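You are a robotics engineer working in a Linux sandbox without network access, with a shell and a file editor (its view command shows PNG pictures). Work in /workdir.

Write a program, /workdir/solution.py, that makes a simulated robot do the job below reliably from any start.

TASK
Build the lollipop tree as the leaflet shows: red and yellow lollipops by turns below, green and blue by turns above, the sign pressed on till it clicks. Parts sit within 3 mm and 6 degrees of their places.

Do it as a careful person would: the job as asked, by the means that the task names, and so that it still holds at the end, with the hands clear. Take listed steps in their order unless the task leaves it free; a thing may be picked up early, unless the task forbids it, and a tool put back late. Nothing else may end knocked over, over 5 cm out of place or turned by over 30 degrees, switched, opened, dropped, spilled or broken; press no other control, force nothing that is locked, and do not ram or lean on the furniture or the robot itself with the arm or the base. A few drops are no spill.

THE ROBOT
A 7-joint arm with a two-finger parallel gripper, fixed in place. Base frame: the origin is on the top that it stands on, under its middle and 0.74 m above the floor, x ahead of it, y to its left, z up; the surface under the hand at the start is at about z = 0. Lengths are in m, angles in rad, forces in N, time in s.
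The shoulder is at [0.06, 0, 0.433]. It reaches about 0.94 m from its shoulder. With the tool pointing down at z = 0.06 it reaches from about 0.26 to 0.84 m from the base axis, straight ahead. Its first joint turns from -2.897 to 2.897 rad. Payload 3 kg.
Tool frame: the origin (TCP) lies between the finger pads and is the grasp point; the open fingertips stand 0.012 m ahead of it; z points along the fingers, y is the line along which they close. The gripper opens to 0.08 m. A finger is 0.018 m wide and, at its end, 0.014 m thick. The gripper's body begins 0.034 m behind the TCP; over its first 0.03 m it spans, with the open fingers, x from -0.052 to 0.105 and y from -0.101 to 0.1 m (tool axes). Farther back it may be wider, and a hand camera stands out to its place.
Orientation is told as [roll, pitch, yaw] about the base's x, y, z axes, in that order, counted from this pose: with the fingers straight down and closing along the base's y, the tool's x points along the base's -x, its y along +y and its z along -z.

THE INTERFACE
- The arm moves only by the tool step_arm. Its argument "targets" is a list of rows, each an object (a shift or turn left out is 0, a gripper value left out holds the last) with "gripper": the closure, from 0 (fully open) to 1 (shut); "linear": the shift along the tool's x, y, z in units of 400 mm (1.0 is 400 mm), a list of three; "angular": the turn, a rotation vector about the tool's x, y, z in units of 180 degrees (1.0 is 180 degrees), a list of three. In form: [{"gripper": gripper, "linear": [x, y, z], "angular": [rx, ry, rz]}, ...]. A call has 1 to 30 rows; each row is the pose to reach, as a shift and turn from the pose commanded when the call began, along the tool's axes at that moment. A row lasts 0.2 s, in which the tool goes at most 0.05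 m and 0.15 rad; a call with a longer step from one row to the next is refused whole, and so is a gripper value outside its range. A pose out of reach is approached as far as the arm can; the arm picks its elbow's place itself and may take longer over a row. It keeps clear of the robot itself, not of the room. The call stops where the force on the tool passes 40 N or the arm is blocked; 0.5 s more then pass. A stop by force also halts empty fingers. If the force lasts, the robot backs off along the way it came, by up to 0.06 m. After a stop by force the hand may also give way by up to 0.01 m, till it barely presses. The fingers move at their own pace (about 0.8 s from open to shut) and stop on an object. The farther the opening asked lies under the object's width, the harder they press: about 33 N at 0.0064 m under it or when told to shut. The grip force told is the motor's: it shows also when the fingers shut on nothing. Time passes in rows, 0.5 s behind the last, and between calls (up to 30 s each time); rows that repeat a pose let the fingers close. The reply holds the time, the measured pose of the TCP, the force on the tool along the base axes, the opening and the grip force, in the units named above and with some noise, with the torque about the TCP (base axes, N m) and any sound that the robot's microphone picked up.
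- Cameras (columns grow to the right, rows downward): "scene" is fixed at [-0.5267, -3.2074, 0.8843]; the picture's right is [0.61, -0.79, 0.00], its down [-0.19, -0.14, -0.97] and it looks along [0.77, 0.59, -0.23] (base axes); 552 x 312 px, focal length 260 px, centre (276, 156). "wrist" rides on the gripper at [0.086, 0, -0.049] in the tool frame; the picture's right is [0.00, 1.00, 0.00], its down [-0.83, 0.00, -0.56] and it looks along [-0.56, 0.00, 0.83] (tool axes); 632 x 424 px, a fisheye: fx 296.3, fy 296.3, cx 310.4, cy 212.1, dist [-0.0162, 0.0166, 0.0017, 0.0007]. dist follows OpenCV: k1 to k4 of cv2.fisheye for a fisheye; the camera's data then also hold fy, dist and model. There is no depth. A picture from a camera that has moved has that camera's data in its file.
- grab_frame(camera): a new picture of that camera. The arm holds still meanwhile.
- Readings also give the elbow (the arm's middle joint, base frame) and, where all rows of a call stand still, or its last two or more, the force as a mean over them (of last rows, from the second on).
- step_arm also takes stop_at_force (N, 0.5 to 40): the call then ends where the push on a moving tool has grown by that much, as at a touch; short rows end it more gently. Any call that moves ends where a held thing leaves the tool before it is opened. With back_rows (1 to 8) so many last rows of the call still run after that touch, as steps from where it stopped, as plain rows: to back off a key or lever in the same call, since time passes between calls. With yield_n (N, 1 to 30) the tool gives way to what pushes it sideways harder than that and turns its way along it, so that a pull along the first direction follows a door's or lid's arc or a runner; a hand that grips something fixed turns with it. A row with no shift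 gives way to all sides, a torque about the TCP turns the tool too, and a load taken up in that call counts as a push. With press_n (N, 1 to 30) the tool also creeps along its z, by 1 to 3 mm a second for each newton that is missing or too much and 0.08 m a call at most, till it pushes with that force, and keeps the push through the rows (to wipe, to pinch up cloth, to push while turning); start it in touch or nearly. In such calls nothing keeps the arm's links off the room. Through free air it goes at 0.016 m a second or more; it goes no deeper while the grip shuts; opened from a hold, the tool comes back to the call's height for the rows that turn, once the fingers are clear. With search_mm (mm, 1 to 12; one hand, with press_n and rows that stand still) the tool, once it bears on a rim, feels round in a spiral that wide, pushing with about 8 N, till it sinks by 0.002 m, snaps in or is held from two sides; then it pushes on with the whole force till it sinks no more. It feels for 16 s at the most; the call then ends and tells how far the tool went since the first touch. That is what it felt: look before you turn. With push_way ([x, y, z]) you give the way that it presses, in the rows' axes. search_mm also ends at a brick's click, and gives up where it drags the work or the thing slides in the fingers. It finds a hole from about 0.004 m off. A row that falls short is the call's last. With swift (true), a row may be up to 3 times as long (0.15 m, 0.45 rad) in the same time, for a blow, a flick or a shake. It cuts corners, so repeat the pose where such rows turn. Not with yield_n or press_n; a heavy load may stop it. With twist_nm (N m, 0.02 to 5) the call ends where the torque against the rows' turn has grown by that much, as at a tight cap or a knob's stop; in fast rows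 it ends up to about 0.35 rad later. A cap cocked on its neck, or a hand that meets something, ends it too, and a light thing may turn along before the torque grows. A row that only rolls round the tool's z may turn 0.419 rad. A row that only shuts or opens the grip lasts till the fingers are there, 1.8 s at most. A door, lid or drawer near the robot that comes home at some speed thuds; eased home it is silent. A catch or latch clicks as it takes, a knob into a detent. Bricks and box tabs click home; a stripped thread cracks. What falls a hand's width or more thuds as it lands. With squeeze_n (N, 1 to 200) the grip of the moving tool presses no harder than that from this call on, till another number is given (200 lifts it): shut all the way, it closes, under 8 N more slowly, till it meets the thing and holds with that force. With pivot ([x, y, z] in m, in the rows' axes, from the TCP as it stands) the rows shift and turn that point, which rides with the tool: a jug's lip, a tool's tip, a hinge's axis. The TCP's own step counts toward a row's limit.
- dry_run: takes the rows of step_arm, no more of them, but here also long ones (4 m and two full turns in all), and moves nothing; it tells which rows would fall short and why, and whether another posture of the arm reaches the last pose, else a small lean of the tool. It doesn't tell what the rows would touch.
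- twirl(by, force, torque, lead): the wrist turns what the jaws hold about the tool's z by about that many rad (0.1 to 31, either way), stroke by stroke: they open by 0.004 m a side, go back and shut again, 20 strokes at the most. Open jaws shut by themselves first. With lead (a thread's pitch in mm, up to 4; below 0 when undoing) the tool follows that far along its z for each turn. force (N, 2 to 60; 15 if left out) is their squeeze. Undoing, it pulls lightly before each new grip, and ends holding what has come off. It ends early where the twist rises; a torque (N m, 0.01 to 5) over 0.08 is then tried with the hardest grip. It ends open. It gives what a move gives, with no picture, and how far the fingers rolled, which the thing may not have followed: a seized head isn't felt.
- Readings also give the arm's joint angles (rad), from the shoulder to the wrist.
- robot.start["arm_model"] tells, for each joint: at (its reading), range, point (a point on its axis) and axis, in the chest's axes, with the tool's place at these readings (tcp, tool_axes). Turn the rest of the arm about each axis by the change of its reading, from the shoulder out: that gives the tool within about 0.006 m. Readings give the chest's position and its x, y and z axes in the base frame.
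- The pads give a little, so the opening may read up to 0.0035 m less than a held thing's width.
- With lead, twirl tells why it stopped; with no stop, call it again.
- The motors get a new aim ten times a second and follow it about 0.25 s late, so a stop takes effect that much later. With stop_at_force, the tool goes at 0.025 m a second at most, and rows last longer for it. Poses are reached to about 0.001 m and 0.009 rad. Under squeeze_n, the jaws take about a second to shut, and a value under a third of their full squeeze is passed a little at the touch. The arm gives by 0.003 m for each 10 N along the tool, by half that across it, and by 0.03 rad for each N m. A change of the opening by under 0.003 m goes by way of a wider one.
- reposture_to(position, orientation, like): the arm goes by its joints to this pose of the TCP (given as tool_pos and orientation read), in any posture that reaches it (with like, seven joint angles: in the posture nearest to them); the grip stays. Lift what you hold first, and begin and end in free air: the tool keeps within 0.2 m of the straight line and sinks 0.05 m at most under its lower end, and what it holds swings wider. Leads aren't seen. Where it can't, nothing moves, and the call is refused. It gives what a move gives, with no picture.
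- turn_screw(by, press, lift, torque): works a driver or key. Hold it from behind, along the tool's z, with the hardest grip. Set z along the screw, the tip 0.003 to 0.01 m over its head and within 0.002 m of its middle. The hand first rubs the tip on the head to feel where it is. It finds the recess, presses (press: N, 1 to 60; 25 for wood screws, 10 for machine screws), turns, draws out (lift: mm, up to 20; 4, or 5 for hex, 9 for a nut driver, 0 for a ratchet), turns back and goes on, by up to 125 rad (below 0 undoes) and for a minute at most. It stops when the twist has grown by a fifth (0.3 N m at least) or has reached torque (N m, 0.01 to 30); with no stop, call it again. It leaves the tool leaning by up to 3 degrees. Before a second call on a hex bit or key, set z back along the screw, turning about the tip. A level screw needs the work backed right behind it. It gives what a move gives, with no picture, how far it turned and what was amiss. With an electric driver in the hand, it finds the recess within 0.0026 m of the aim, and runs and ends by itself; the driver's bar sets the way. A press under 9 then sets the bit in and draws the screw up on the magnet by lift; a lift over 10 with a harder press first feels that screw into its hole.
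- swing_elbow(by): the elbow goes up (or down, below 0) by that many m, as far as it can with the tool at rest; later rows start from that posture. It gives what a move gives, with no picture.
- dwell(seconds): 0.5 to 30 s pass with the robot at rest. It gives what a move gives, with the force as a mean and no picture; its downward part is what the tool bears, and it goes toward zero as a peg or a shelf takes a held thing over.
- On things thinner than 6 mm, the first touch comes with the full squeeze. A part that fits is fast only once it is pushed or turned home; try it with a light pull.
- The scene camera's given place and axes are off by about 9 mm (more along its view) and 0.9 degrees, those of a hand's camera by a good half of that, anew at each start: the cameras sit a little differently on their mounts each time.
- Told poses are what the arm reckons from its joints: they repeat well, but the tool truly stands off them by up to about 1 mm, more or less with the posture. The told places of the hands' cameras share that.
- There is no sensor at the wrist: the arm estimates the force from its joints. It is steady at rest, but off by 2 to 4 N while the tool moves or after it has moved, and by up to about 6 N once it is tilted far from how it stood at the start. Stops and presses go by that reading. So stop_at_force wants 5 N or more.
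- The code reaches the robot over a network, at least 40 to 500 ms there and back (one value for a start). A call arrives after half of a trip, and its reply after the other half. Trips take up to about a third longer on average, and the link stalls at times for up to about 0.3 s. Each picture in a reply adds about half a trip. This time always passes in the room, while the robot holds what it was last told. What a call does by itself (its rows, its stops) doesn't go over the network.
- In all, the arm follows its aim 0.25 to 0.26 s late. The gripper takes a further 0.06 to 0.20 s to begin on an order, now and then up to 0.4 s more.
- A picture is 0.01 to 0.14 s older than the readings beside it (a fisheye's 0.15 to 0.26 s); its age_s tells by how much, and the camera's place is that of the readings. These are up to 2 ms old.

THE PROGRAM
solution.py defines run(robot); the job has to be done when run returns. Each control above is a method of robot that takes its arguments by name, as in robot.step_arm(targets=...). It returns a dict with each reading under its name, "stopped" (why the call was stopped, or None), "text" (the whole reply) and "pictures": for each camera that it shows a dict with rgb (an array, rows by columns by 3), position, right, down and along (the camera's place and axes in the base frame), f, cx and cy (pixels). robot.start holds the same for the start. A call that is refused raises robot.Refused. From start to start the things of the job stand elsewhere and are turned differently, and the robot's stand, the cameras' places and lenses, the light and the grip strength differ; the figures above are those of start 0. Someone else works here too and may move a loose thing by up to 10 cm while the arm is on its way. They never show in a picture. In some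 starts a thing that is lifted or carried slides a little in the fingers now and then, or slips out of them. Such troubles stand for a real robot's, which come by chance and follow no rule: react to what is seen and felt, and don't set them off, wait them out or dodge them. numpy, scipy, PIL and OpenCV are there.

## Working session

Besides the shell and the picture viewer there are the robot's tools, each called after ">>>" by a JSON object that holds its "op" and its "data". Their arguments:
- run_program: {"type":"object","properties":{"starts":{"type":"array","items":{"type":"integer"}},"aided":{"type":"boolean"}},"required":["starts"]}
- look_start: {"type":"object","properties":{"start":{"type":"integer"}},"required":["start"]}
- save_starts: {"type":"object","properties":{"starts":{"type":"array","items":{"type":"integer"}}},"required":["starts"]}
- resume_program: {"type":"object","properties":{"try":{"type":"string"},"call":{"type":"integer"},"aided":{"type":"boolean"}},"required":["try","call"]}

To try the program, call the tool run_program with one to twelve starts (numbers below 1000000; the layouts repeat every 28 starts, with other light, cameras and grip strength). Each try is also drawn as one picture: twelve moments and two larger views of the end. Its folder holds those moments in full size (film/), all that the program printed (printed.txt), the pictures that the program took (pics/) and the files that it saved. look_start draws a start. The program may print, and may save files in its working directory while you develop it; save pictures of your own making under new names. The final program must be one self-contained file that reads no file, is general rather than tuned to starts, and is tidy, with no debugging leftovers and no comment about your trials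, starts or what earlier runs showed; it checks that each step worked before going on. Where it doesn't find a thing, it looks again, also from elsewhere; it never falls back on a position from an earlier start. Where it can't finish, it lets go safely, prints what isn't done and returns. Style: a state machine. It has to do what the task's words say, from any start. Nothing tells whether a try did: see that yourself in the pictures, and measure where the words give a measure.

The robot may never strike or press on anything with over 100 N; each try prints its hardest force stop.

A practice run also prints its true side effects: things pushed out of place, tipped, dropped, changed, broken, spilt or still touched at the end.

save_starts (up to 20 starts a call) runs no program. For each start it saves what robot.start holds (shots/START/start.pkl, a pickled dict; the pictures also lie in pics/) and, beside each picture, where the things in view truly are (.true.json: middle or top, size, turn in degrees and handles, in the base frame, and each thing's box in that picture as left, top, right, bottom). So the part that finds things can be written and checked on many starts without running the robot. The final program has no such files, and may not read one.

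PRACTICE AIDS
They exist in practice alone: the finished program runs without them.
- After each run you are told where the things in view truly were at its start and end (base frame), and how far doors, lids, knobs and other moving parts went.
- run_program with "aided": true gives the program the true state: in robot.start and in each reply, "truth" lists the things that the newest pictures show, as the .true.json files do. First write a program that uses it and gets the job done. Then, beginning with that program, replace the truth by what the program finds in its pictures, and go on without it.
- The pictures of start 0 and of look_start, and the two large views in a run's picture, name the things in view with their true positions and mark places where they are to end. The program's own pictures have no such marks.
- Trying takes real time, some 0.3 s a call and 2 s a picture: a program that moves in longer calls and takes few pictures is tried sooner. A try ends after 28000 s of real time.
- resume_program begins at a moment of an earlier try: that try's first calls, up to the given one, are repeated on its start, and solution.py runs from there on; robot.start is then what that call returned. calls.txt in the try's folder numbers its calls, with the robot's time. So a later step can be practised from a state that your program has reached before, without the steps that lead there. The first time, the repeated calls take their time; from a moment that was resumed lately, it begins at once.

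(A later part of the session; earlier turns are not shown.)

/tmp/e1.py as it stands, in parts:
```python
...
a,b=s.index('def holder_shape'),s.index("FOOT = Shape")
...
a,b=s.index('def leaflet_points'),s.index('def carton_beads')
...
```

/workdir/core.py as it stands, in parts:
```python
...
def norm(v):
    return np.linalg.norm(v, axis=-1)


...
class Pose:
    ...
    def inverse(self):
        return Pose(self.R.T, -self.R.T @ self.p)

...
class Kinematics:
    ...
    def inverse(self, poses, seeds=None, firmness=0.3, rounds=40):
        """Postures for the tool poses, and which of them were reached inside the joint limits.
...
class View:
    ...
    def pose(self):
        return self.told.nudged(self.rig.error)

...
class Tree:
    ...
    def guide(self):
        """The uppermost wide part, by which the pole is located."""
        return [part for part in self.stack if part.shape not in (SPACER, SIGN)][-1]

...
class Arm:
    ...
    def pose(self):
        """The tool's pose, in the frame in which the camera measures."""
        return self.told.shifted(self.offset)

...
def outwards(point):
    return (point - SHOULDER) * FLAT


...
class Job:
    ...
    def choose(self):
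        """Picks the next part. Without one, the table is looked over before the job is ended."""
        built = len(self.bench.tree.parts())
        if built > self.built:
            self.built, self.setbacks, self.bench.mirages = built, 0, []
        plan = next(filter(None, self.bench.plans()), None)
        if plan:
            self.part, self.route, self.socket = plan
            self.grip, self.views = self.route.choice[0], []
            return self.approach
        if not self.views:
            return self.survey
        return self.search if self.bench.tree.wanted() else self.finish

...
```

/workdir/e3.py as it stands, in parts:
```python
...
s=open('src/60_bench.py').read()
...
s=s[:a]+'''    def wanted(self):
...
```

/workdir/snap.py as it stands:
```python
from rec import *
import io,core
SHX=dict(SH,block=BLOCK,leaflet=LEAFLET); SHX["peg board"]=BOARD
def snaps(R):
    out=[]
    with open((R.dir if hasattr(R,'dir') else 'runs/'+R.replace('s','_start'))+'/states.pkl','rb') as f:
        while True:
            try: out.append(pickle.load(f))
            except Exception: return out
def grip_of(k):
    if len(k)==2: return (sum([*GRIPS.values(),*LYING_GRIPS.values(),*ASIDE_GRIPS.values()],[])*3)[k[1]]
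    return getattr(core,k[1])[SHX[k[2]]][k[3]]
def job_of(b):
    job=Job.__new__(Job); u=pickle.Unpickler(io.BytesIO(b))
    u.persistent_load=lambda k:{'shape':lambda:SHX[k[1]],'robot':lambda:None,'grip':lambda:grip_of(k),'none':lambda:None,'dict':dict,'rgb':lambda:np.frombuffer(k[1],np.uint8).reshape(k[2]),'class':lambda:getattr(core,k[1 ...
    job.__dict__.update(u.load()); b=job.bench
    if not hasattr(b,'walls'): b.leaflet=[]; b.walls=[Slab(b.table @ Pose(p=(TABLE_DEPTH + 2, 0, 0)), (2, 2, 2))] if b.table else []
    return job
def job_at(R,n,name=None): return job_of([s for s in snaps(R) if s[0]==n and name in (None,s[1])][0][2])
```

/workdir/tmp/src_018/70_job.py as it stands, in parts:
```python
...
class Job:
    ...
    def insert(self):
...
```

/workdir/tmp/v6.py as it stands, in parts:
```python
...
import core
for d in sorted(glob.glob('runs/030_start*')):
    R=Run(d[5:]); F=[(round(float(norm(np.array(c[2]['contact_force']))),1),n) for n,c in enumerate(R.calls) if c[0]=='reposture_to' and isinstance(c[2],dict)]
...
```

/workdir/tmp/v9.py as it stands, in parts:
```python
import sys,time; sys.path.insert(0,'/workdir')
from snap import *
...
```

```bash
cd /workdir && cat > tmp/v10.py <<'EOF'
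import sys,time; sys.path.insert(0,'/workdir')
from snap import *
for d in sorted(glob.glob('runs/030_start*'))+sorted(glob.glob('runs/029_start*'))[:4]:
    S=snaps(d[5:].replace('_start','s')); b=job_of([s for s in S if s[1]=='approach'][0][2]).bench; T=b.table.inverse()
    f=lambda p:'%d/%d/%d'%(100*T(p)[0],100*T(p)[1],100*norm(outwards(p)))
    g=[i for i,s in enumerate(S) if s[1]=='gauge']; far=sum(S[i+1][0]-S[i][0]>1 for i in g)
    print(d[5:],'gauges',len(g),'moved',far,'foot',f(b.tree.guide.pose.p),'| holders',*[f(h.pose.p) for h in b.holders],'| spots',*[f(p) for p in b.spots[:10]])
EOF
python3 tmp/v10.py
```

```text
030_start100 gauges 17 moved 6 foot 18/0/49 | holders 37/29/73 28/-21/26 15/-36/27 | spots 32/11/56 34/3/47 34/-3/40 25/11/57 12/11/63 32/18/62 39/11/55 25/39/84 20/13/61 12/39/87
030_start101 gauges 20 moved 6 foot 15/0/52 | holders 32/26/72 26/-24/26 12/-39/30 | spots 35/5/51 35/-1/44 35/-8/37 39/11/57 30/10/57 29/-8/39 12/39/90 29/-1/46 42/15/61 27/6/54
030_start106 gauges 17 moved 7 foot 23/0/43 | holders 34/23/27 26/-32/76 | spots 31/-16/61 22/-16/59 50/19/42 27/-11/55 12/-6/50 17/-11/54 34/-9/55 46/15/41 12/5/38 29/-20/65
030_start110 gauges 16 moved 3 foot 24/0/46 | holders 33/19/31 32/-26/73 19/-33/79 | spots 39/-9/59 50/22/41 12/7/38 38/2/48 12/-6/52 12/0/45 31/-11/59 46/26/35 34/-6/55 46/22/37
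030_start111 gauges 16 moved 5 foot 23/0/44 | holders 31/18/29 30/-21/67 17/-39/84 | spots 12/-11/55 50/-38/88 48/-30/81 19/-13/57 43/-38/86 12/8/36 12/-3/48 46/38/30 43/-30/79 34/-6/53
030_start87 gauges 16 moved 11 foot 19/0/51 | holders 34/25/71 34/-29/17 7/-36/36 | spots 35/-8/37 37/6/52 37/0/46 27/-13/35 30/10/57 18/39/88 18/-39/24 24/13/62 35/-15/31 41/-10/35
030_start88 gauges 16 moved 8 foot 18/0/51 | holders 32/26/72 31/-26/22 7/-38/35 | spots 35/-5/40 34/6/52 29/11/58 13/37/87 30/-10/36 39/1/47 37/13/59 20/-37/23 25/15/62 18/-32/26
030_start91 gauges 21 moved 7 foot 20/0/43 | holders 25/-27/72 36/25/30 9/-28/71 | spots 34/-11/58 36/5/45 36/-4/53 50/22/44 31/10/38 27/-11/56 41/10/44 26/15/32 39/-13/63 22/-13/57
030_start92 gauges 12 moved 3 foot 20/0/49 | holders 36/19/63 39/-16/27 12/-35/31 | spots 37/0/44 27/37/82 25/-28/22 25/-22/27 25/-35/18 18/39/86 25/-15/33 37/6/50 25/32/77 22/35/81
030_start96 gauges 23 moved 7 foot 17/0/39 | holders 36/26/28 26/-22/63 21/-40/80 | spots 31/10/35 34/-4/49 34/3/42 50/19/44 29/-9/51 12/-33/72 36/-11/56 12/-11/50 17/-13/53 38/12/38
030_start97 gauges 27 moved 7 foot 23/0/41 | holders 27/20/25 37/-29/74 19/-36/76 | spots 36/-11/57 38/-4/52 38/3/46 12/-11/51 38/10/40 31/-16/59 41/-16/63 43/39/32 34/7/39 34/-4/49
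030_start98 gauges 18 moved 7 foot 20/0/52 | holders 38/18/65 25/-29/24 5/-35/38 | spots 37/-6/40 37/-13/33 37/0/47 25/35/84 30/-13/35 18/39/89 39/-22/25 32/39/86 34/-3/44 12/39/91
029_start58 gauges 17 moved 9 foot 18/0/48 | holders 39/31/73 27/-27/20 14/-29/30 | spots 32/11/54 34/3/46 27/16/60 30/-10/33 25/39/82 34/-3/39 39/15/57 24/-13/33 22/11/57 39/8/50
029_start62 gauges 16 moved 2 foot 23/0/51 | holders 25/-27/79 36/29/32 11/-29/80 | spots 35/12/44 35/-11/65 28/16/37 13/11/39 50/24/45 36/4/52 36/-2/58 19/14/36 23/17/34 24/12/39
029_start66 gauges 18 moved 5 foot 18/0/49 | holders 38/21/62 36/-20/23 16/-33/30 | spots 37/1/43 33/6/49 33/-3/40 25/13/58 28/37/80 40/-5/36 42/6/47 35/37/79 13/11/61 23/37/82
029_start67 gauges 17 moved 7 foot 22/0/45 | holders 31/26/23 26/-25/71 11/-36/81 | spots 48/19/40 48/27/36 43/14/40 34/12/36 12/-9/54 29/-11/57 22/14/30 12/7/37 26/12/34 38/14/37
```

```bash
cd /workdir; ls; wc -l src/*; cat build.sh mk.sh
```

```text
allplan.sh
build.sh
core.py
core_026.py
core_028.py
core_029.py
core_030.py
data
dev.py
e1.py
e2.py
e3.py
e4.py
e5.py
ed.py
exp_drop.py
exp_head.py
exp_sv.py
geomfit.py
harness.py
lay.py
lib0.py
lib1.py
mk.sh
mkheld.py
mkworld.py
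pics
rec.py
runs
shots
show.py
snap.py
solution.py
src
src_bak_026
src_bak_028
src_bak_029
src_bak_030
src_bak_ctx
start0
t_a.py
t_b.py
t_cal.py
t_d2.py
t_d3.py
t_d4.py
t_d5.py
t_d6.py
t_d7.py
t_d8.py
t_d9.py
t_diag.py
t_dims.py
t_down.py
t_drops.py
t_find.py
t_g.py
t_g2.py
t_g3.py
t_g4.py
t_gauge.py
t_gauge2.py
t_gold.py
t_held.py
t_held2.py
t_leaf.py
t_leaf0.py
t_lol.py
t_ly.py
t_ly2.py
t_ly3.py
t_ly4.py
t_odd.py
t_one.py
t_ord.py
t_ord2.py
t_plan.py
t_prof.py
t_reg.py
t_rep.py
t_s4.py
t_seek.py
t_sg.py
t_slips.py
t_sp.py
t_stock.py
t_t.py
t_tab.py
t_tight.py
t_tight2.py
t_tight3.py
t_unused.py
t_v.py
t_wood.py
t_x.py
t_x2.py
t_y.py
tmp
tools_montage.py
worlds
    15 src/00_head.py
    88 src/10_geometry.py
    77 src/20_kinematics.py
   224 src/25_shapes.py
   110 src/26_kit.py
    35 src/27_hand.py
   105 src/30_camera.py
   196 src/35_fit.py
   197 src/40_find.py
   143 src/45_tree.py
   102 src/50_arm.py
   200 src/55_plan.py
   176 src/57_grips.py
   264 src/60_bench.py
   391 src/70_job.py
  2323 total
#!/bin/bash
cd /workdir
python3 - <<'PY'
import glob
open('core.py','w').write('\n\n'.join(open(f).read() for f in sorted(glob.glob('src/*.py'))))
PY
#!/bin/bash
# mk.sh [run call [state]] ; EXP=file adds an experiment(job)
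cd /workdir; ./build.sh; cat core.py harness.py $EXP > solution.py
if [ -n "$1" ]; then echo "_RESUME = ('$1', $2${3:+, '$3'})" >> solution.py; fi
python3 -c "import solution"
```

```bash
cd /workdir; cat src/60_bench.py
```

```text
# ---------------------------------------------------------------- the bench

CHART_REACH = 0.75
TRAVEL_HEIGHT, HIGH_TRAVEL = 0.33, 0.42
MOST_COST = 15


def nearest_views(point, views, most=8):
    shown = [view for view in views if view.shows(point[None])[0]] or views
    return sorted(shown, key=lambda view: norm(view.pose.p - point))[:most]


class Bench:
    """What stands on the table, as last seen, and the ways between these things."""

    def __init__(self, kinematics):
        self.kinematics, self.tree, self.table = kinematics, None, None
        self.loose, self.holders, self.leaflet, self.walls, self.spots = [], [], [], [], []
        self.carton = NO_BEADS
        self.failed_routes, self.mirages = [], []

    def parts(self, but=None):
        on_tree = self.tree.parts() if self.tree else []
        return [part for part in on_tree + self.loose + self.holders + self.leaflet if part is not but]

    def obstacles(self, pole=True, but=None):
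        beads = np.vstack([ROBOT_BEADS, self.carton] + [part.beads() for part in self.parts(but)])
        beads = beads if pole else beads[norm((beads[:, :3] - self.tree.guide.pose.p) * FLAT) > 0.002]
        return Obstacles(beads, self.walls + [slab for part in self.parts() for slab in part.slabs()])

    # ---- seeing

    def calibrate(self, views, place):
        """Solves the camera's seat and colour from views of the foot and the tiers, and finds the table
        and the wall behind it. Tells whether the foot is truly at that place."""
        rig, parts = views[0].rig, [Part(FOOT, upright(place))]
        fit(parts, views, reaches=(12, 8, 5, 3), calibrate=True)
        rig.gains = table_gains(views, parts[0])
        if likeness(parts[0], views, within=2.0) < 0.4:
            rig.error, rig.gains = np.zeros(6), None
            return False
        self.tree, self.table = Tree(parts[0]), table_frame(Chart(views, place, CHART_REACH), place)
        self.walls = [Slab(self.table @ Pose(p=(TABLE_DEPTH + 2, 0, 0)), (2, 2, 2))]
        chart = Chart(views, place, CHART_REACH, self.table)
        for shape in TIER_PAINTS:
            parts += [part for score, part in self.standing(shape, chart)[:1] if score > 0.6]
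            fit(parts, views, reaches=(4, 3, 2, 2), calibrate=True)
        return True

    def standing(self, shape, chart):
        """What may be parts of this shape that stand as they were laid out: (likeness, part), best first."""
        others, found = self.tree.parts() + self.leaflet, []
        reaches, least = ((8, 5, 3, 2), 0.7) if shape in SEATS else ((4, 3, 2, 2), 0.25)
        for place in standing_places(shape, chart):
            head, score = best_fit(shape.head, [upright(place, yaw) for yaw in shape.spins()],
                                   nearest_views(place, chart.views), others, reaches=reaches, within=1.8)
            found += [(score, Part(shape, head.pose))] if score > least else []
        return sorted(found, key=lambda entry: -entry[0])

    def fallen(self, shape, chart, known):
        """Like standing, for parts other than the known ones that have come down anyhow or have stuck on the pole."""
        others, found = self.tree.parts() + self.leaflet, []
        for place in fallen_places(shape, chart):
            if all(norm(part.middle() - place) > 0.02 for part in known + others):
                found.append(fallen_part(shape, place, nearest_views(place, chart.views), others))
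        if shape in self.tree.unstacked()[:1]:
            poses = [upright(self.tree.seat(shape).p * FLAT + z * UP, yaw) for yaw in shape.spins()
                     for z in np.arange(POLE_TOP - 0.004, SEATS[shape], -0.012)]
            found.append(best_fit(shape, poses, nearest_views(poses[0].p, chart.views), others, ANYHOW, within=1.5))
        return [(score, Part(shape, part.pose, astray=True)) for part, score in found
                if score > 0.45 and exposure(part, nearest_views(part.middle(), chart.views), others) > 0.4]

    def refind(self, part, views):
        """The loose part as these near views show it, and how well the last of them bears it out."""
        others = self.parts(but=part)
        shape, spread = part.shape.head, STANDING
        if part.astray:
            shape, spread = part.shape, LYING if part.pose.R[2, 1] > 0.5 else ANYHOW
        found, score = best_fit(shape, [part.pose], views, others, spread)
        if score < 0.8:
            spun = [part.pose @ upright((0, 0, 0), spin) for spin in shape.spins()]
            other, better = (fallen_part(shape, part.middle(), views, others) if part.astray
                             else best_fit(shape, spun, views, others, spread))
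            found = other if better > score + 0.1 else found
        return found, likeness(Part(shape.head, found.pose), views[-1:], others, within=3.0)

    def plausible(self, part):
        """Whether the part is not known already, no print on leaflet or carton, and not often sought in vain."""
        printed = Obstacles(self.carton, [slab for sheet in self.leaflet for slab in sheet.slabs()])
        middle, known = part.middle(), [other.middle() for other in self.tree.parts() + self.loose]
        return (all(norm(place - middle) > 0.02 for place in known)
                and printed.from_points(middle) > 0.007 and part.bottom() > -0.008
                and sum(norm(place - middle) < 0.02 for place in self.mirages) < 3)

    def note_holders(self, shape, contents):
        """Locates blocks or the peg board by what stands in them. Emptied ones are taken to stay put."""
        parts = [part for part in self.loose if part.shape in contents and not part.astray]
        while holder := holder_under(shape, parts, self.holders):
            self.holders = [old for old in self.holders if old.shape is not shape
                            or norm(old.pose.p - holder.pose.p) > 0.11] + [holder]
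            parts = [part for part in parts if norm((part.pose.p - holder.pose.p) * FLAT) > 0.07]

    def note_leaflet(self, chart):
        poses = [sheet.pose for sheet in self.leaflet] + leaflet_poses(chart)
        if poses:
            sheet, score = best_fit(LEAFLET, poses, chart.views, reaches=(20, 10, 5, 3))
            self.leaflet = [sheet] if score > 0.3 or not self.leaflet else self.leaflet

    def take_stock(self, views, load, clicked):
        """Reads the whole table from the views; tells whether the tree was found."""
        chart = Chart(views, self.table([0.3, 0, 0]), CHART_REACH, self.table)
        if not self.tree.locate(chart, clicked):
            return False
        self.note_leaflet(chart)
        self.carton = carton_beads(chart, self.tree.guide.pose.p)
        self.loose, found, counts = [], [], self.tree.lacking()
        if load:
            counts[load.shape] = counts.get(load.shape, 1) - 1
        for shape, count in counts.items():
            standing = self.standing(shape, chart)
            sure = [part for score, part in standing if score > 0.75]
            found += standing + (self.fallen(shape, chart, sure) if len(sure) < count else [])
        for _, part in sorted(found, key=lambda entry: -entry[0] + 0.1 * entry[1].astray):
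            if counts[part.shape] and self.plausible(part):
                self.loose.append(part)
                counts[part.shape] -= 1
        self.note_holders(BLOCK, LOLLIPOPS.values())
        self.note_holders(BOARD, (SPACER, SIGN))
        self.spots = free_spots(chart, self.obstacles())
        return True

    # ---- planning

    def outlook_place(self, place):
        """The place nearest to this one over which the hand is well within reach and away from the wall."""
        place = place - max(self.table.inverse()(place)[0] - TABLE_DEPTH + 0.25, 0) * self.table.R[:, 0]
        return SHOULDER * FLAT + unit(outwards(place)) * np.clip(norm(outwards(place)), 0.3, 0.68)

    def stations(self, poses, gap, load):
        """Those of the poses that the arm takes with ease and with room about it, each with its posture."""
        if not poses:
            return []
        postures, reached = self.kinematics.inverse(poses)
        obstacles = self.obstacles()
        rooms = np.minimum(room_at(poses, gap, load, obstacles, TRAVEL_ROOM / 2),
                           link_room(self.kinematics, postures, obstacles))
        easy = reached & (rooms > 0.9) & (self.kinematics.strain(postures) < 3)
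        return list(itertools.compress(zip(poses, postures), easy))

    def travel(self, start, goal, gap, load):
        """A load is carried low, so that it would not fall far."""
        height = HIGH_TRAVEL if load and not self.leaflet else 0.15 if load else TRAVEL_HEIGHT
        return travel_plan(self.kinematics, start, goal, height, gap, load, self.obstacles())

    def best(self, routes, gap, obstacles):
        """Routes like one that has failed cost more; after two failures they are a last resort."""
        for route in routes:
            route.cost += sum(route.resembles(failed) for failed in self.failed_routes) ** 4
        return best_route(self.kinematics, routes, gap, obstacles) if routes else None

    def way_home(self, load, grip, socket):
        return self.best(home_routes(self.tree, load, socket), grip.opening, self.obstacles(pole=bool(socket)))

    def lies_well(self, part, obstacles):
        """Whether the part lies in the open, and so that it can't roll off the table's edge."""
        (_, _, low), (girth, _, high) = part.shape.box[0]
        ends = part.pose(along_axis(low, high, 3))
        return (self.table.inverse()(ends[0])[0] > 0.11
                and obstacles.from_points(ends[:, None] + along_axis(0, 0.12, 4)).min() > girth + 0.01)

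    def way_down(self, load, grip, most_lean):
        """The way to set the load down where it is most easily taken up again, even if it turns a little."""
        routes = [route for spot in self.spots for route in rest_routes(load, spot, most_lean)]
        obstacles = self.obstacles()
        retakes, ease = [retake_route(route) for route in routes], np.zeros(len(routes))
        roomy = np.flatnonzero(hand_room([way.contact.shifted(0.003 * UP) for way in retakes], 0.05, obstacles) > 0.7)
        for k, strain, _ in trace(self.kinematics, [retakes[k] for k in roomy], 0.0, obstacles):
            ease[roomy[k]] = 1 / (1 + strain)
        ease *= ndimage.uniform_filter1d(ease.reshape(-1, len(FULL_TURN[::2])), 5, mode='wrap').ravel()
        for route, share in zip(routes, ease):
            route.cost = 6 * (1 - np.sqrt(abs(share)))
        routes = [route for route in routes if self.lies_well(route.choice, obstacles)]
        return self.best(sorted(routes, key=lambda route: route.cost)[:200], grip.opening, obstacles)

    def way_to(self, part, routes, obstacles):
        """The best of these routes to a part. For one that lies, all ways out are weighed as well."""
        if not routes:
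            return None
        gap = routes[0].choice[0].opening
        if not part.stands():
            roomy = hand_room([route.contact for route in routes], gap, obstacles) > LEAST_ROOM
            routes = [pick_route(part, *route.choice[:3], *way_out) for route in itertools.compress(routes, roomy)
                      for way_out in EXITS]
            others = self.obstacles(but=part)
            for route in routes:
                route.cost += 3 * snags(part, route, others)
        return self.best(routes, gap, obstacles)

    def way_to_take(self, parts, socket):
        """Of parts that are alike, the one that is best taken, and the route to it. Unless it is to be
        put ASIDE, it is taken in such a way that it can go on to its place."""
        best, least, obstacles = None, MOST_COST, self.obstacles()
        for grip, lean in takes(parts[0], socket) if parts else ():
            cost = grip.cost(lean)
            if cost + 0.2 >= least:
                break
            picks = [(part, self.way_to(part, pick_routes(part, grip, lean), obstacles)) for part in parts]
            part, route = min(picks, key=lambda pick: pick[1].cost if pick[1] else np.inf)
            cost += route.cost if route else np.inf
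            if socket is not ASIDE and cost < least:
                home = self.way_home(Part(part.shape, grip.tool(0.0, lean).inverse()), grip, socket)
                cost += home.cost if home else np.inf
            if cost < least:
                best, least = (part, route, socket), cost
        return best

    def wanted(self):
        """What the tree wants next. For each colour, a socket is kept for last that would also take a
        lollipop picked up from the table."""
        wanted = self.tree.wanted()
        for shape in LOLLIPOPS.values():
            grip, = LYING_GRIPS[shape]
            load = Part(shape, grip.tool(0.0, (1.0, 0.0)).inverse())
            easy = (socket for other, socket in wanted[::-1] if other is shape and self.way_home(load, grip, socket))
            last = shape, next(easy, None)
            wanted.sort(key=lambda entry: entry == last)
        return wanted

    def tight_way(self, part):
        """A plan to get a part out of a tight place, and aside."""
        obstacles = self.obstacles()
        routes = [route for take in takes(part, ASIDE) for route in pick_routes(part, *take)]
        routes.sort(key=lambda route: -hand_room([route.contact], route.choice[0].opening, obstacles)[0])
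        routes = [self.way_to(part, [wriggled(part, route, obstacles)], obstacles) for route in routes[:40]]
        route = min(filter(None, routes), key=lambda route: route.cost + route.choice[0].short / 0.01, default=None)
        return (part, route, ASIDE) if route and route.cost < MOST_COST else None

    def clearances(self, part):
        """Yields plans to put aside what stands next to the part. A lollipop on the tree counts as loose then."""
        planted = {self.tree.lollipop(*entry): entry[0] for entry in self.tree.filled.items()}
        gaps = {other: norm((other.middle() - part.middle()) * FLAT) for other in [*self.loose, *planted]
                if other is not part and other.stands()}
        for other in sorted(gaps, key=gaps.get)[:4]:
            plan = self.way_to_take([other], ASIDE) if gaps[other] < 0.13 else None
            if plan and other in planted:
                del self.tree.filled[planted[other]]
                self.loose.append(other)
            yield plan

    def plans(self):
        """Yields ways to go on: (part, route to it, socket) or None. Parts that are astray come first, while
        the choice of sockets and the room are widest, be it only to lay them down better."""
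        wanted = self.wanted()
        awkward = [part for part in self.loose if not (part.stands() or self.lies_well(part, self.obstacles(but=part)))]
        due = [part for part in self.loose if part.shape in dict(wanted) and part not in awkward]
        for part in awkward + [part for part in due if part.astray]:
            yield from (self.way_to_take([part], socket) for shape, socket in wanted if shape is part.shape)
            yield self.way_to_take([part], ASIDE)
            yield self.tight_way(part)
            yield from self.clearances(part)
        for shape, socket in wanted:
            yield self.way_to_take([part for part in due if part.shape is shape and not part.astray], socket)
        for part in due:
            yield from self.clearances(part)
```

```bash
cd /workdir; cat src/70_job.py | head -420
```

```text
# ---------------------------------------------------------------- the job

TOUCH, BUMP = 6.0, 12.0
MOST_SETBACKS, MOST_MISSES = 24, 7
AIMS = 0.0013 * np.array([(0, 0, 0), (0, 0, 0), (1, 0, 0), (-1, 0, 0), (0, 1, 0), (0, -1, 0), (2, 0, 0), (-2, 0, 0)])
FEELERS = 0.0018 * np.array(sorted(((x + y % 2 / 2, 0.87 * y, 0) for y in (-1, 0, 1) for x in range(-3, 4 - abs(y))),
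                                   key=lambda step: np.hypot(step[0], 1.5 * step[1])))
SIDES = (-1.55, 0.0, 1.55, 3.1)


def high_outlooks(place, sides=SIDES):
    yaws = bearing(outwards(place)) + np.array(sides)
    return [Pose(tool_axes(yaw, -0.3), place * FLAT - 0.08 * heading(yaw) + 0.41 * UP) for yaw in yaws]


def low_outlooks(place, height, sides=SIDES):
    yaws = bearing(outwards(place)) + np.array(sides[::-1])
    return [Pose(tool_axes(yaw), place * FLAT - 0.02 * heading(yaw) + height * UP) for yaw in yaws]


def table_rounds(table):
    """Rounds of outlooks from one end of the table to the other: along its middle, its front and its back."""
    rows = [[table([depth, side, 0]) for side in (-0.45, -0.22, 0.22, 0.45)] for depth in (0.28, 0.12, 0.44)]
    return [[pose for place in row if norm(outwards(place)) > 0.25 for pose in high_outlooks(place, SIDES[:3])]
            for row in rows]


def backdrop_outlooks(spots, here):
    """Poses in which the load is seen against the bare table, in light from one side and another."""
    spots = sorted(spots[:BACKDROPS], key=lambda spot: norm(spot - here))
    views = [(spot, bearing(outwards(spot)) + side, height) for height in (0.19, 0.28) for spot in spots
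             for side in (0, 1.3, -1.3, 2.8)]
    return [Pose(tool_axes(yaw), spot - 0.07 * heading(yaw) + height * UP) for spot, yaw, height in views]


class Setback(Exception):
    """A step has not worked. The places that it names have to be looked at again."""

    def __init__(self, reason, *places):
        super().__init__(reason)
        self.places = list(places)


def require(condition, reason, *places):
    if not condition:
        raise Setback(reason, *places)


class Job:
    """The state machine: each state is a method that returns the next one. A setback in any of
    them leads to `recover`."""

    def __init__(self, robot):
        self.arm = Arm(robot)
        self.bench = Bench(self.arm.kinematics)
        self.views, self.rounds, self.doubtful, self.way_back = [], [], [], []
        self.part = self.grip = self.socket = self.pick = self.route = self.load_view = None
        self.built, self.setbacks, self.misses, self.pole_seen = 0, 0, 0, False

    def run(self, state):
        while state != self.finish and self.setbacks < MOST_SETBACKS:
            try:
                state = state()
            except (Setback, ValueError, IndexError) as trouble:
                print(trouble)
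                self.doubtful += getattr(trouble, 'places', [])
                self.setbacks, state = self.setbacks + 1, self.recover
        self.finish()

    # ---- moves that the states share

    def go(self, posture):
        """Travels to the posture. Where no way shows from a low place, the hand is first raised with care."""
        arm = self.arm
        while not (postures := self.bench.travel(arm.posture, posture, arm.gap, arm.load)):
            if arm.pose.p[2] > 0.3 or not arm.move(arm.pose.shifted(0.06 * UP), step=0.01, stop_at_force=BUMP):
                return False
        return arm.travel(postures)

    def advance(self, pose):
        """Goes on to the pose with care, and notes the way back."""
        self.way_back.insert(0, self.arm.pose)
        require(self.arm.move(pose, step=0.01, rest=1, stop_at_force=BUMP), 'The hand did not get through.')

    def views_from(self, poses):
        """Yields a view from each of the poses that can be reached."""
        arm = self.arm
        for pose, posture in self.bench.stations(poses, arm.gap, arm.load):
            if self.go(posture):
                arm.move(pose)
                yield arm.look(learn_seat=not self.bench.tree)
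            require(not arm.load or self.holding(), 'The part has left the fingers.')

    def retreat(self):
        self.arm.move(*self.way_back, step=0.01)
        self.way_back = []

    def holding(self):
        return self.arm.gap > self.grip.width / 2

    def push(self, beyond, force):
        """Goes in along the route, at most that far beyond its end, till the force is met. Tells how
        far short of the end it stopped."""
        arm, end = self.arm, self.route.contact
        way = unit(end.p - self.route.near.p)
        arm.move(end.shifted(beyond * way), step=0.002, stop_at_force=force)
        require(self.holding(), 'The part has left the fingers.')
        return (end.p - arm.pose.p) @ way

    def feel_onto_pole(self, beyond):
        """Pushes lightly along the route. Where the load's rim meets the pole's end, it is raised and tried
        a little to the side, most widely along the camera's view. Tells how far short of the end it stopped."""
        arm, planned = self.arm, self.route
        self.way_back.insert(0, arm.pose)
        for shift in upright((0, 0, 0), bearing(planned.near.R[:, 0]))(FEELERS):
            self.route = planned.shifted(shift)
            if shift.any():
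                arm.move(arm.pose.shifted(0.003 * UP), self.route.near.shifted(-0.004 * UP))
            short = self.push(beyond, TOUCH)
            if (arm.pose @ arm.load.pose).p[2] < POLE_TOP - 0.003:
                return short
        self.misses += 2
        raise Setback(f'The {arm.load.shape.name} did not go onto the pole.')

    def go_aside(self):
        """Takes the load to a free spot, or else to where it came from."""
        ways = (self.bench.way_down(self.arm.load, self.grip, most_lean) for most_lean in (0.75, 0.35, 0.0))
        self.route = next(filter(None, ways), self.pick)
        return self.go(self.route.posture) and self.holding()

    def let_go(self):
        """Lowers the load till it touches, and opens the fingers."""
        arm, top = self.arm, self.arm.pose
        height = Part(arm.load.shape, top @ arm.load.pose).bottom()
        arm.move(top.shifted((0.012 - height) * UP), step=0.01, stop_at_force=BUMP)
        arm.move(arm.pose.shifted(-0.012 * UP * (not arm.stopped)), step=0.002, stop_at_force=TOUCH)
        arm.set_gap(self.grip.opening)
        arm.load = None
        self.doubtful.append(arm.pose.p)
        arm.move(arm.pose @ BACK_OFF, top, step=0.02)

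    # ---- states: taking stock

    def seek_foot(self):
        """Looks about from where the hand is till the foot shows, and then at the foot from all sides."""
        views, here = [self.arm.look()], self.arm.pose.p
        for side in SIDES + SIDES:
            for guess in standing_places(FOOT, Chart(views, 0.4 * heading(0.0), 0.8))[:1]:
                self.views = list(self.views_from(high_outlooks(guess)))
                views += self.views
                for place in standing_places(FOOT, Chart(self.views or views, guess, 0.25))[:1]:
                    self.views += self.views_from(low_outlooks(place, 0.27))
                    if len(self.views) > 3 and self.bench.calibrate(self.views, place):
                        self.rounds = table_rounds(self.bench.table)
                        return self.take_stock
            views += self.views_from([Pose(tool_axes(bearing(here) + side), here * FLAT + HIGH_TRAVEL * UP)])
        return self.finish

    def survey(self):
        """Starts afresh with views of the tree and of the places in doubt."""
        bench, tree = self.bench, self.bench.tree.guide.pose.p
        if not self.arm.load:
            self.arm.set_gap(FULL_GAP)
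        places = [bench.outlook_place(place) for place in self.doubtful[-1:] if norm((place - tree) * FLAT) > 0.12]
        outlooks = [pose for place in places for pose in low_outlooks(place, TRAVEL_HEIGHT, SIDES[:3])]
        self.rounds = [outlooks + high_outlooks(tree) + low_outlooks(tree, TRAVEL_HEIGHT), *table_rounds(bench.table)]
        self.views, self.doubtful = [self.arm.look()], []
        return self.search

    def search(self):
        """Adds the next round of views. When none is left, all that has been given up gets a new chance."""
        if not self.rounds:
            self.setbacks += MOST_SETBACKS // 3
            self.bench.failed_routes, self.bench.mirages = [], []
            raise Setback('What is needed next is not to be seen or not to be reached.')
        self.views += self.views_from([pose.shifted(0.07 * UP * bool(self.arm.load)) for pose in self.rounds.pop(0)])
        return self.take_stock if len(self.views) > 3 else self.search

    def take_stock(self):
        if not self.bench.take_stock(self.views, self.arm.load, self.arm.heard_click()):
            return self.search
        return self.gauge if self.arm.load else self.choose

    def choose(self):
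        """Picks the next part. Without one, the table is looked over before the job is ended."""
        built = len(self.bench.tree.parts())
        if built > self.built:
            self.built, self.setbacks, self.bench.mirages = built, 0, []
        plan = next(filter(None, self.bench.plans()), None)
        if plan:
            self.part, self.route, self.socket = plan
            self.grip, self.views = self.route.choice[0], []
            return self.approach
        if not self.views:
            return self.survey
        return self.search if self.bench.tree.wanted() else self.finish

    # ---- states: taking a part

    def approach(self):
        """Brings the open fingers round the part, and finds it anew at each stage."""
        arm, part, views = self.arm, self.part, []
        planned, opening = self.route.contact, self.grip.opening
        if arm.gap > opening + 0.003:
            arm.set_gap(opening)
        require(self.go(self.route.posture), 'The way to the part was barred.')
        require(abs(arm.gap - opening) < 0.0015 or arm.set_gap(opening), 'The fingers did not open.')
        for stage in ('hover', 'near', 'contact'):
            self.advance(getattr(self.route, stage))
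            views.append(arm.look())
            found, score = self.bench.refind(part, views)
            if score < 0.35:
                self.bench.mirages.append(part.middle())
                raise Setback(f'The {part.shape.name} is not where it was.', part.middle())
            part.pose = found.pose
            route = pick_route(part, *self.route.choice)
            distance, angle = planned.gap_to(route.contact)
            if distance > 0.012 or angle > 0.25:
                return self.replan
            self.route = route
        self.load_view = views[-1]
        return self.grasp

    def replan(self):
        """Chooses anew, since the part does not lie as the route to it took for granted."""
        self.retreat()
        self.bench.failed_routes.append(self.route)
        self.setbacks += 1
        return self.choose

    def grasp(self):
        arm, part, route, grip = self.arm, self.part, self.route, self.grip
        arm.set_gap(0.0)
        if abs(arm.gap - grip.width) > 0.004:
            arm.set_gap(grip.opening)
            raise Setback(f'The grip on the {part.shape.name} missed.', part.middle())
        turned = upright((0, 0, 0), grip.askew(route.choice[1]))
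        arm.load = Part(part.shape, arm.pose.inverse() @ part.pose @ turned)
        self.bench.loose.remove(part)
        self.pick, self.misses = route, 0
        lifted_off = arm.move(route.off, step=0.01, stop_at_force=BUMP)
        arm.move(route.hover, rest=1)
        route.posture, self.way_back = arm.posture, []
        require(lifted_off and self.holding(), f'The {part.shape.name} was not lifted.')
        return self.lay_down if self.socket is ASIDE else self.gauge

    def gauge(self):
        """Measures how the part sits in the fingers, before changing backgrounds till two measures agree."""
        arm, load, measures = self.arm, self.arm.load, []
        outlooks = backdrop_outlooks(self.bench.spots, arm.pose.p)[self.misses // 2 % 3::3]
        for view in itertools.chain([arm.look()], itertools.islice(self.views_from(outlooks), 6)):
            require(self.holding(), 'The part has left the fingers.')
            moved = has_moved(load, self.load_view, view)
            found = gauged(load, view, moved)
            settled = found and borne_out(found, measures + [load] * (not moved))
            if settled:
                arm.load, self.load_view, self.views = settled, view, []
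                return self.carry
            measures += [found] * bool(found)
        self.misses += 2
        raise Setback(f'The {load.shape.name} is not clearly seen in the fingers.')

    def carry(self):
        load = self.arm.load
        sockets = [socket for shape, socket in self.bench.tree.wanted() if shape is load.shape]
        for self.socket in sorted(sockets, key=lambda socket: socket != self.socket):
            route = self.bench.way_home(load, self.grip, self.socket)
            if route:
                self.route = route
                require(self.go(route.posture), 'The way to the tree was cut short.')
                return self.align
        return self.lay_down

    def lay_down(self):
        """Sets down a part that can't go to its place as it is held, to take it up anew."""
        require(self.go_aside(), 'The way to a free spot was cut short.')
        self.let_go()
        self.setbacks += 1
        return self.survey

    # ---- states: putting a part on

    def align(self):
        """Brings the part just before its place, finding the tree anew at each stage."""
        arm, tree, load = self.arm, self.bench.tree, self.arm.load
        guide = tree.part(self.socket[0]) if self.socket else tree.guide
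        aimed = Part(load.shape, load.pose.shifted(AIMS[self.misses % len(AIMS)]))
        for stage in ('hover', 'near', 'near', 'near'):
            self.advance(getattr(self.route, stage))
            view = arm.look()
            require(self.holding() and (self.setbacks % 4 == 3 or not has_moved(load, self.load_view, view)),
                    f'The {load.shape.name} has slid in the fingers.')
            self.pole_seen = tree.track(guide, [view])
            require(self.pole_seen is not False, 'The tree is not where it was.', guide.pose.p)
            self.route = home_route(tree, aimed, self.socket, self.route.choice)
            if norm((arm.pose @ load.pose).p - (self.route.near @ load.pose).p) < 0.0008:
                break
        self.misses += 1
        self.advance(self.route.near)
        return self.plant if self.socket else self.press_on if load.shape is SIGN else self.thread

    def thread(self):
        """Slides a tier or the spacer down the pole. Where the load hid the tree, the pole has to come through."""
        arm, name = self.arm, self.arm.load.shape.name
        require(self.feel_onto_pole(0.0) < 0.003 or self.push(0.0, BUMP) < 0.02, f'The {name} is stuck on the pole.')
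        if not self.pole_seen:
            top = arm.load.pose @ Pose(p=arm.load.shape.holes[0].centre + 0.002 * UP)
            share, _ = support(Part(POLE_END, top), [arm.look().of_load()], within=3.0)
            require(share > 0.5, f'The pole does not come through the {name}.', arm.pose.p)
        return self.release

    def press_on(self):
        """Presses the sign on till it clicks."""
        self.feel_onto_pole(0.006)
        for force in (2 * TOUCH, 3 * TOUCH):
            if self.arm.heard_click() or self.push(0.006, force) > 0.01:
                break
        require(self.arm.heard_click(), 'The sign has not clicked.')
        return self.release

    def plant(self):
        """Pushes the stick to the bottom of its socket, and by it turns the tier into line."""
        arm, tree = self.arm, self.bench.tree
        self.way_back.insert(0, arm.pose)
        require(abs(self.push(0.007, TOUCH)) < 0.004, 'The stick did not meet the bottom of its socket.')
        tier = tree.part(self.socket[0])
        tree.track(tier, [arm.look()])
        twist = np.clip(tree.twist(self.socket), -0.2, 0.2)
        if abs(twist) > 0.04:
            pole, eased = upright(tier.pose.p), arm.pose.shifted(0.002 * (arm.pose @ arm.load.pose).axis)
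            turns = [pole @ upright((0, 0, 0), angle) @ pole.inverse() for angle in np.linspace(0, twist, 5)]
            if arm.move(*[motion @ eased for motion in turns], stop_at_force=BUMP):
                tier.pose = turns[-1] @ tier.pose
        return self.release

    def release(self):
        arm = self.arm
        hover = arm.pose @ self.route.contact.inverse() @ self.route.hover
        self.part.pose = arm.pose @ arm.load.pose
        require(arm.set_gap(self.grip.opening), 'The fingers did not open.')
        arm.load, self.way_back = None, [hover]
        require(arm.move(arm.pose @ BACK_OFF, hover, step=0.02, rest=1), 'The hand did not come clear.')
        self.way_back = []
        return self.check

    def check(self):
        """Makes sure that the part has stayed in its place."""
        tree, shape, views = self.bench.tree, self.part.shape, [self.arm.look()]
        if self.socket:
            in_order = tree.track(tree.part(self.socket[0]), views) is not False
            placed = in_order and tree.fill(self.socket, shape.paint, views)
        else:
            placed = (shape is not SIGN or self.arm.heard_click()) and tree.take_on(shape, self.part.pose.yaw, views)
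        require(placed, f'The {shape.name} is not seen in its place.', self.part.pose.p)
        return self.choose

    # ---- states: trouble and the end

    def recover(self):
        """Goes back the way that the hand came, and decides what has to be seen again."""
        arm = self.arm
        self.bench.failed_routes += [self.route] * bool(self.route)
        if arm.load and not self.holding():
            print(f'The {arm.load.shape.name} has slipped out of the fingers.')
            arm.load = None
            self.doubtful.append(arm.pose.p)
        self.retreat()
        if not self.bench.tree:
            return self.seek_foot
        if arm.load and (self.misses >= MOST_MISSES or self.socket is ASIDE):
            return self.lay_down
        return self.survey if self.doubtful or not arm.load or self.setbacks % 3 == 0 else self.gauge

    def finish(self):
        arm, tree = self.arm, self.bench.tree
        self.retreat()
        if arm.load and self.holding():
            self.go_aside()
            self.let_go()
        arm.travel([arm.posture, lifted(arm.kinematics, arm.posture, HIGH_TRAVEL)])
        if not tree:
            print('Not done: the foot of the tree was not found.')
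        elif tree.lacking():
            print('Not on the tree: ' + ', '.join(f'{count} x {shape.name}' for shape, count in tree.lacking().items()))
        else:
            print('The tree is built.')


def run(robot):
    job = Job(robot)
    job.run(job.seek_foot)
```

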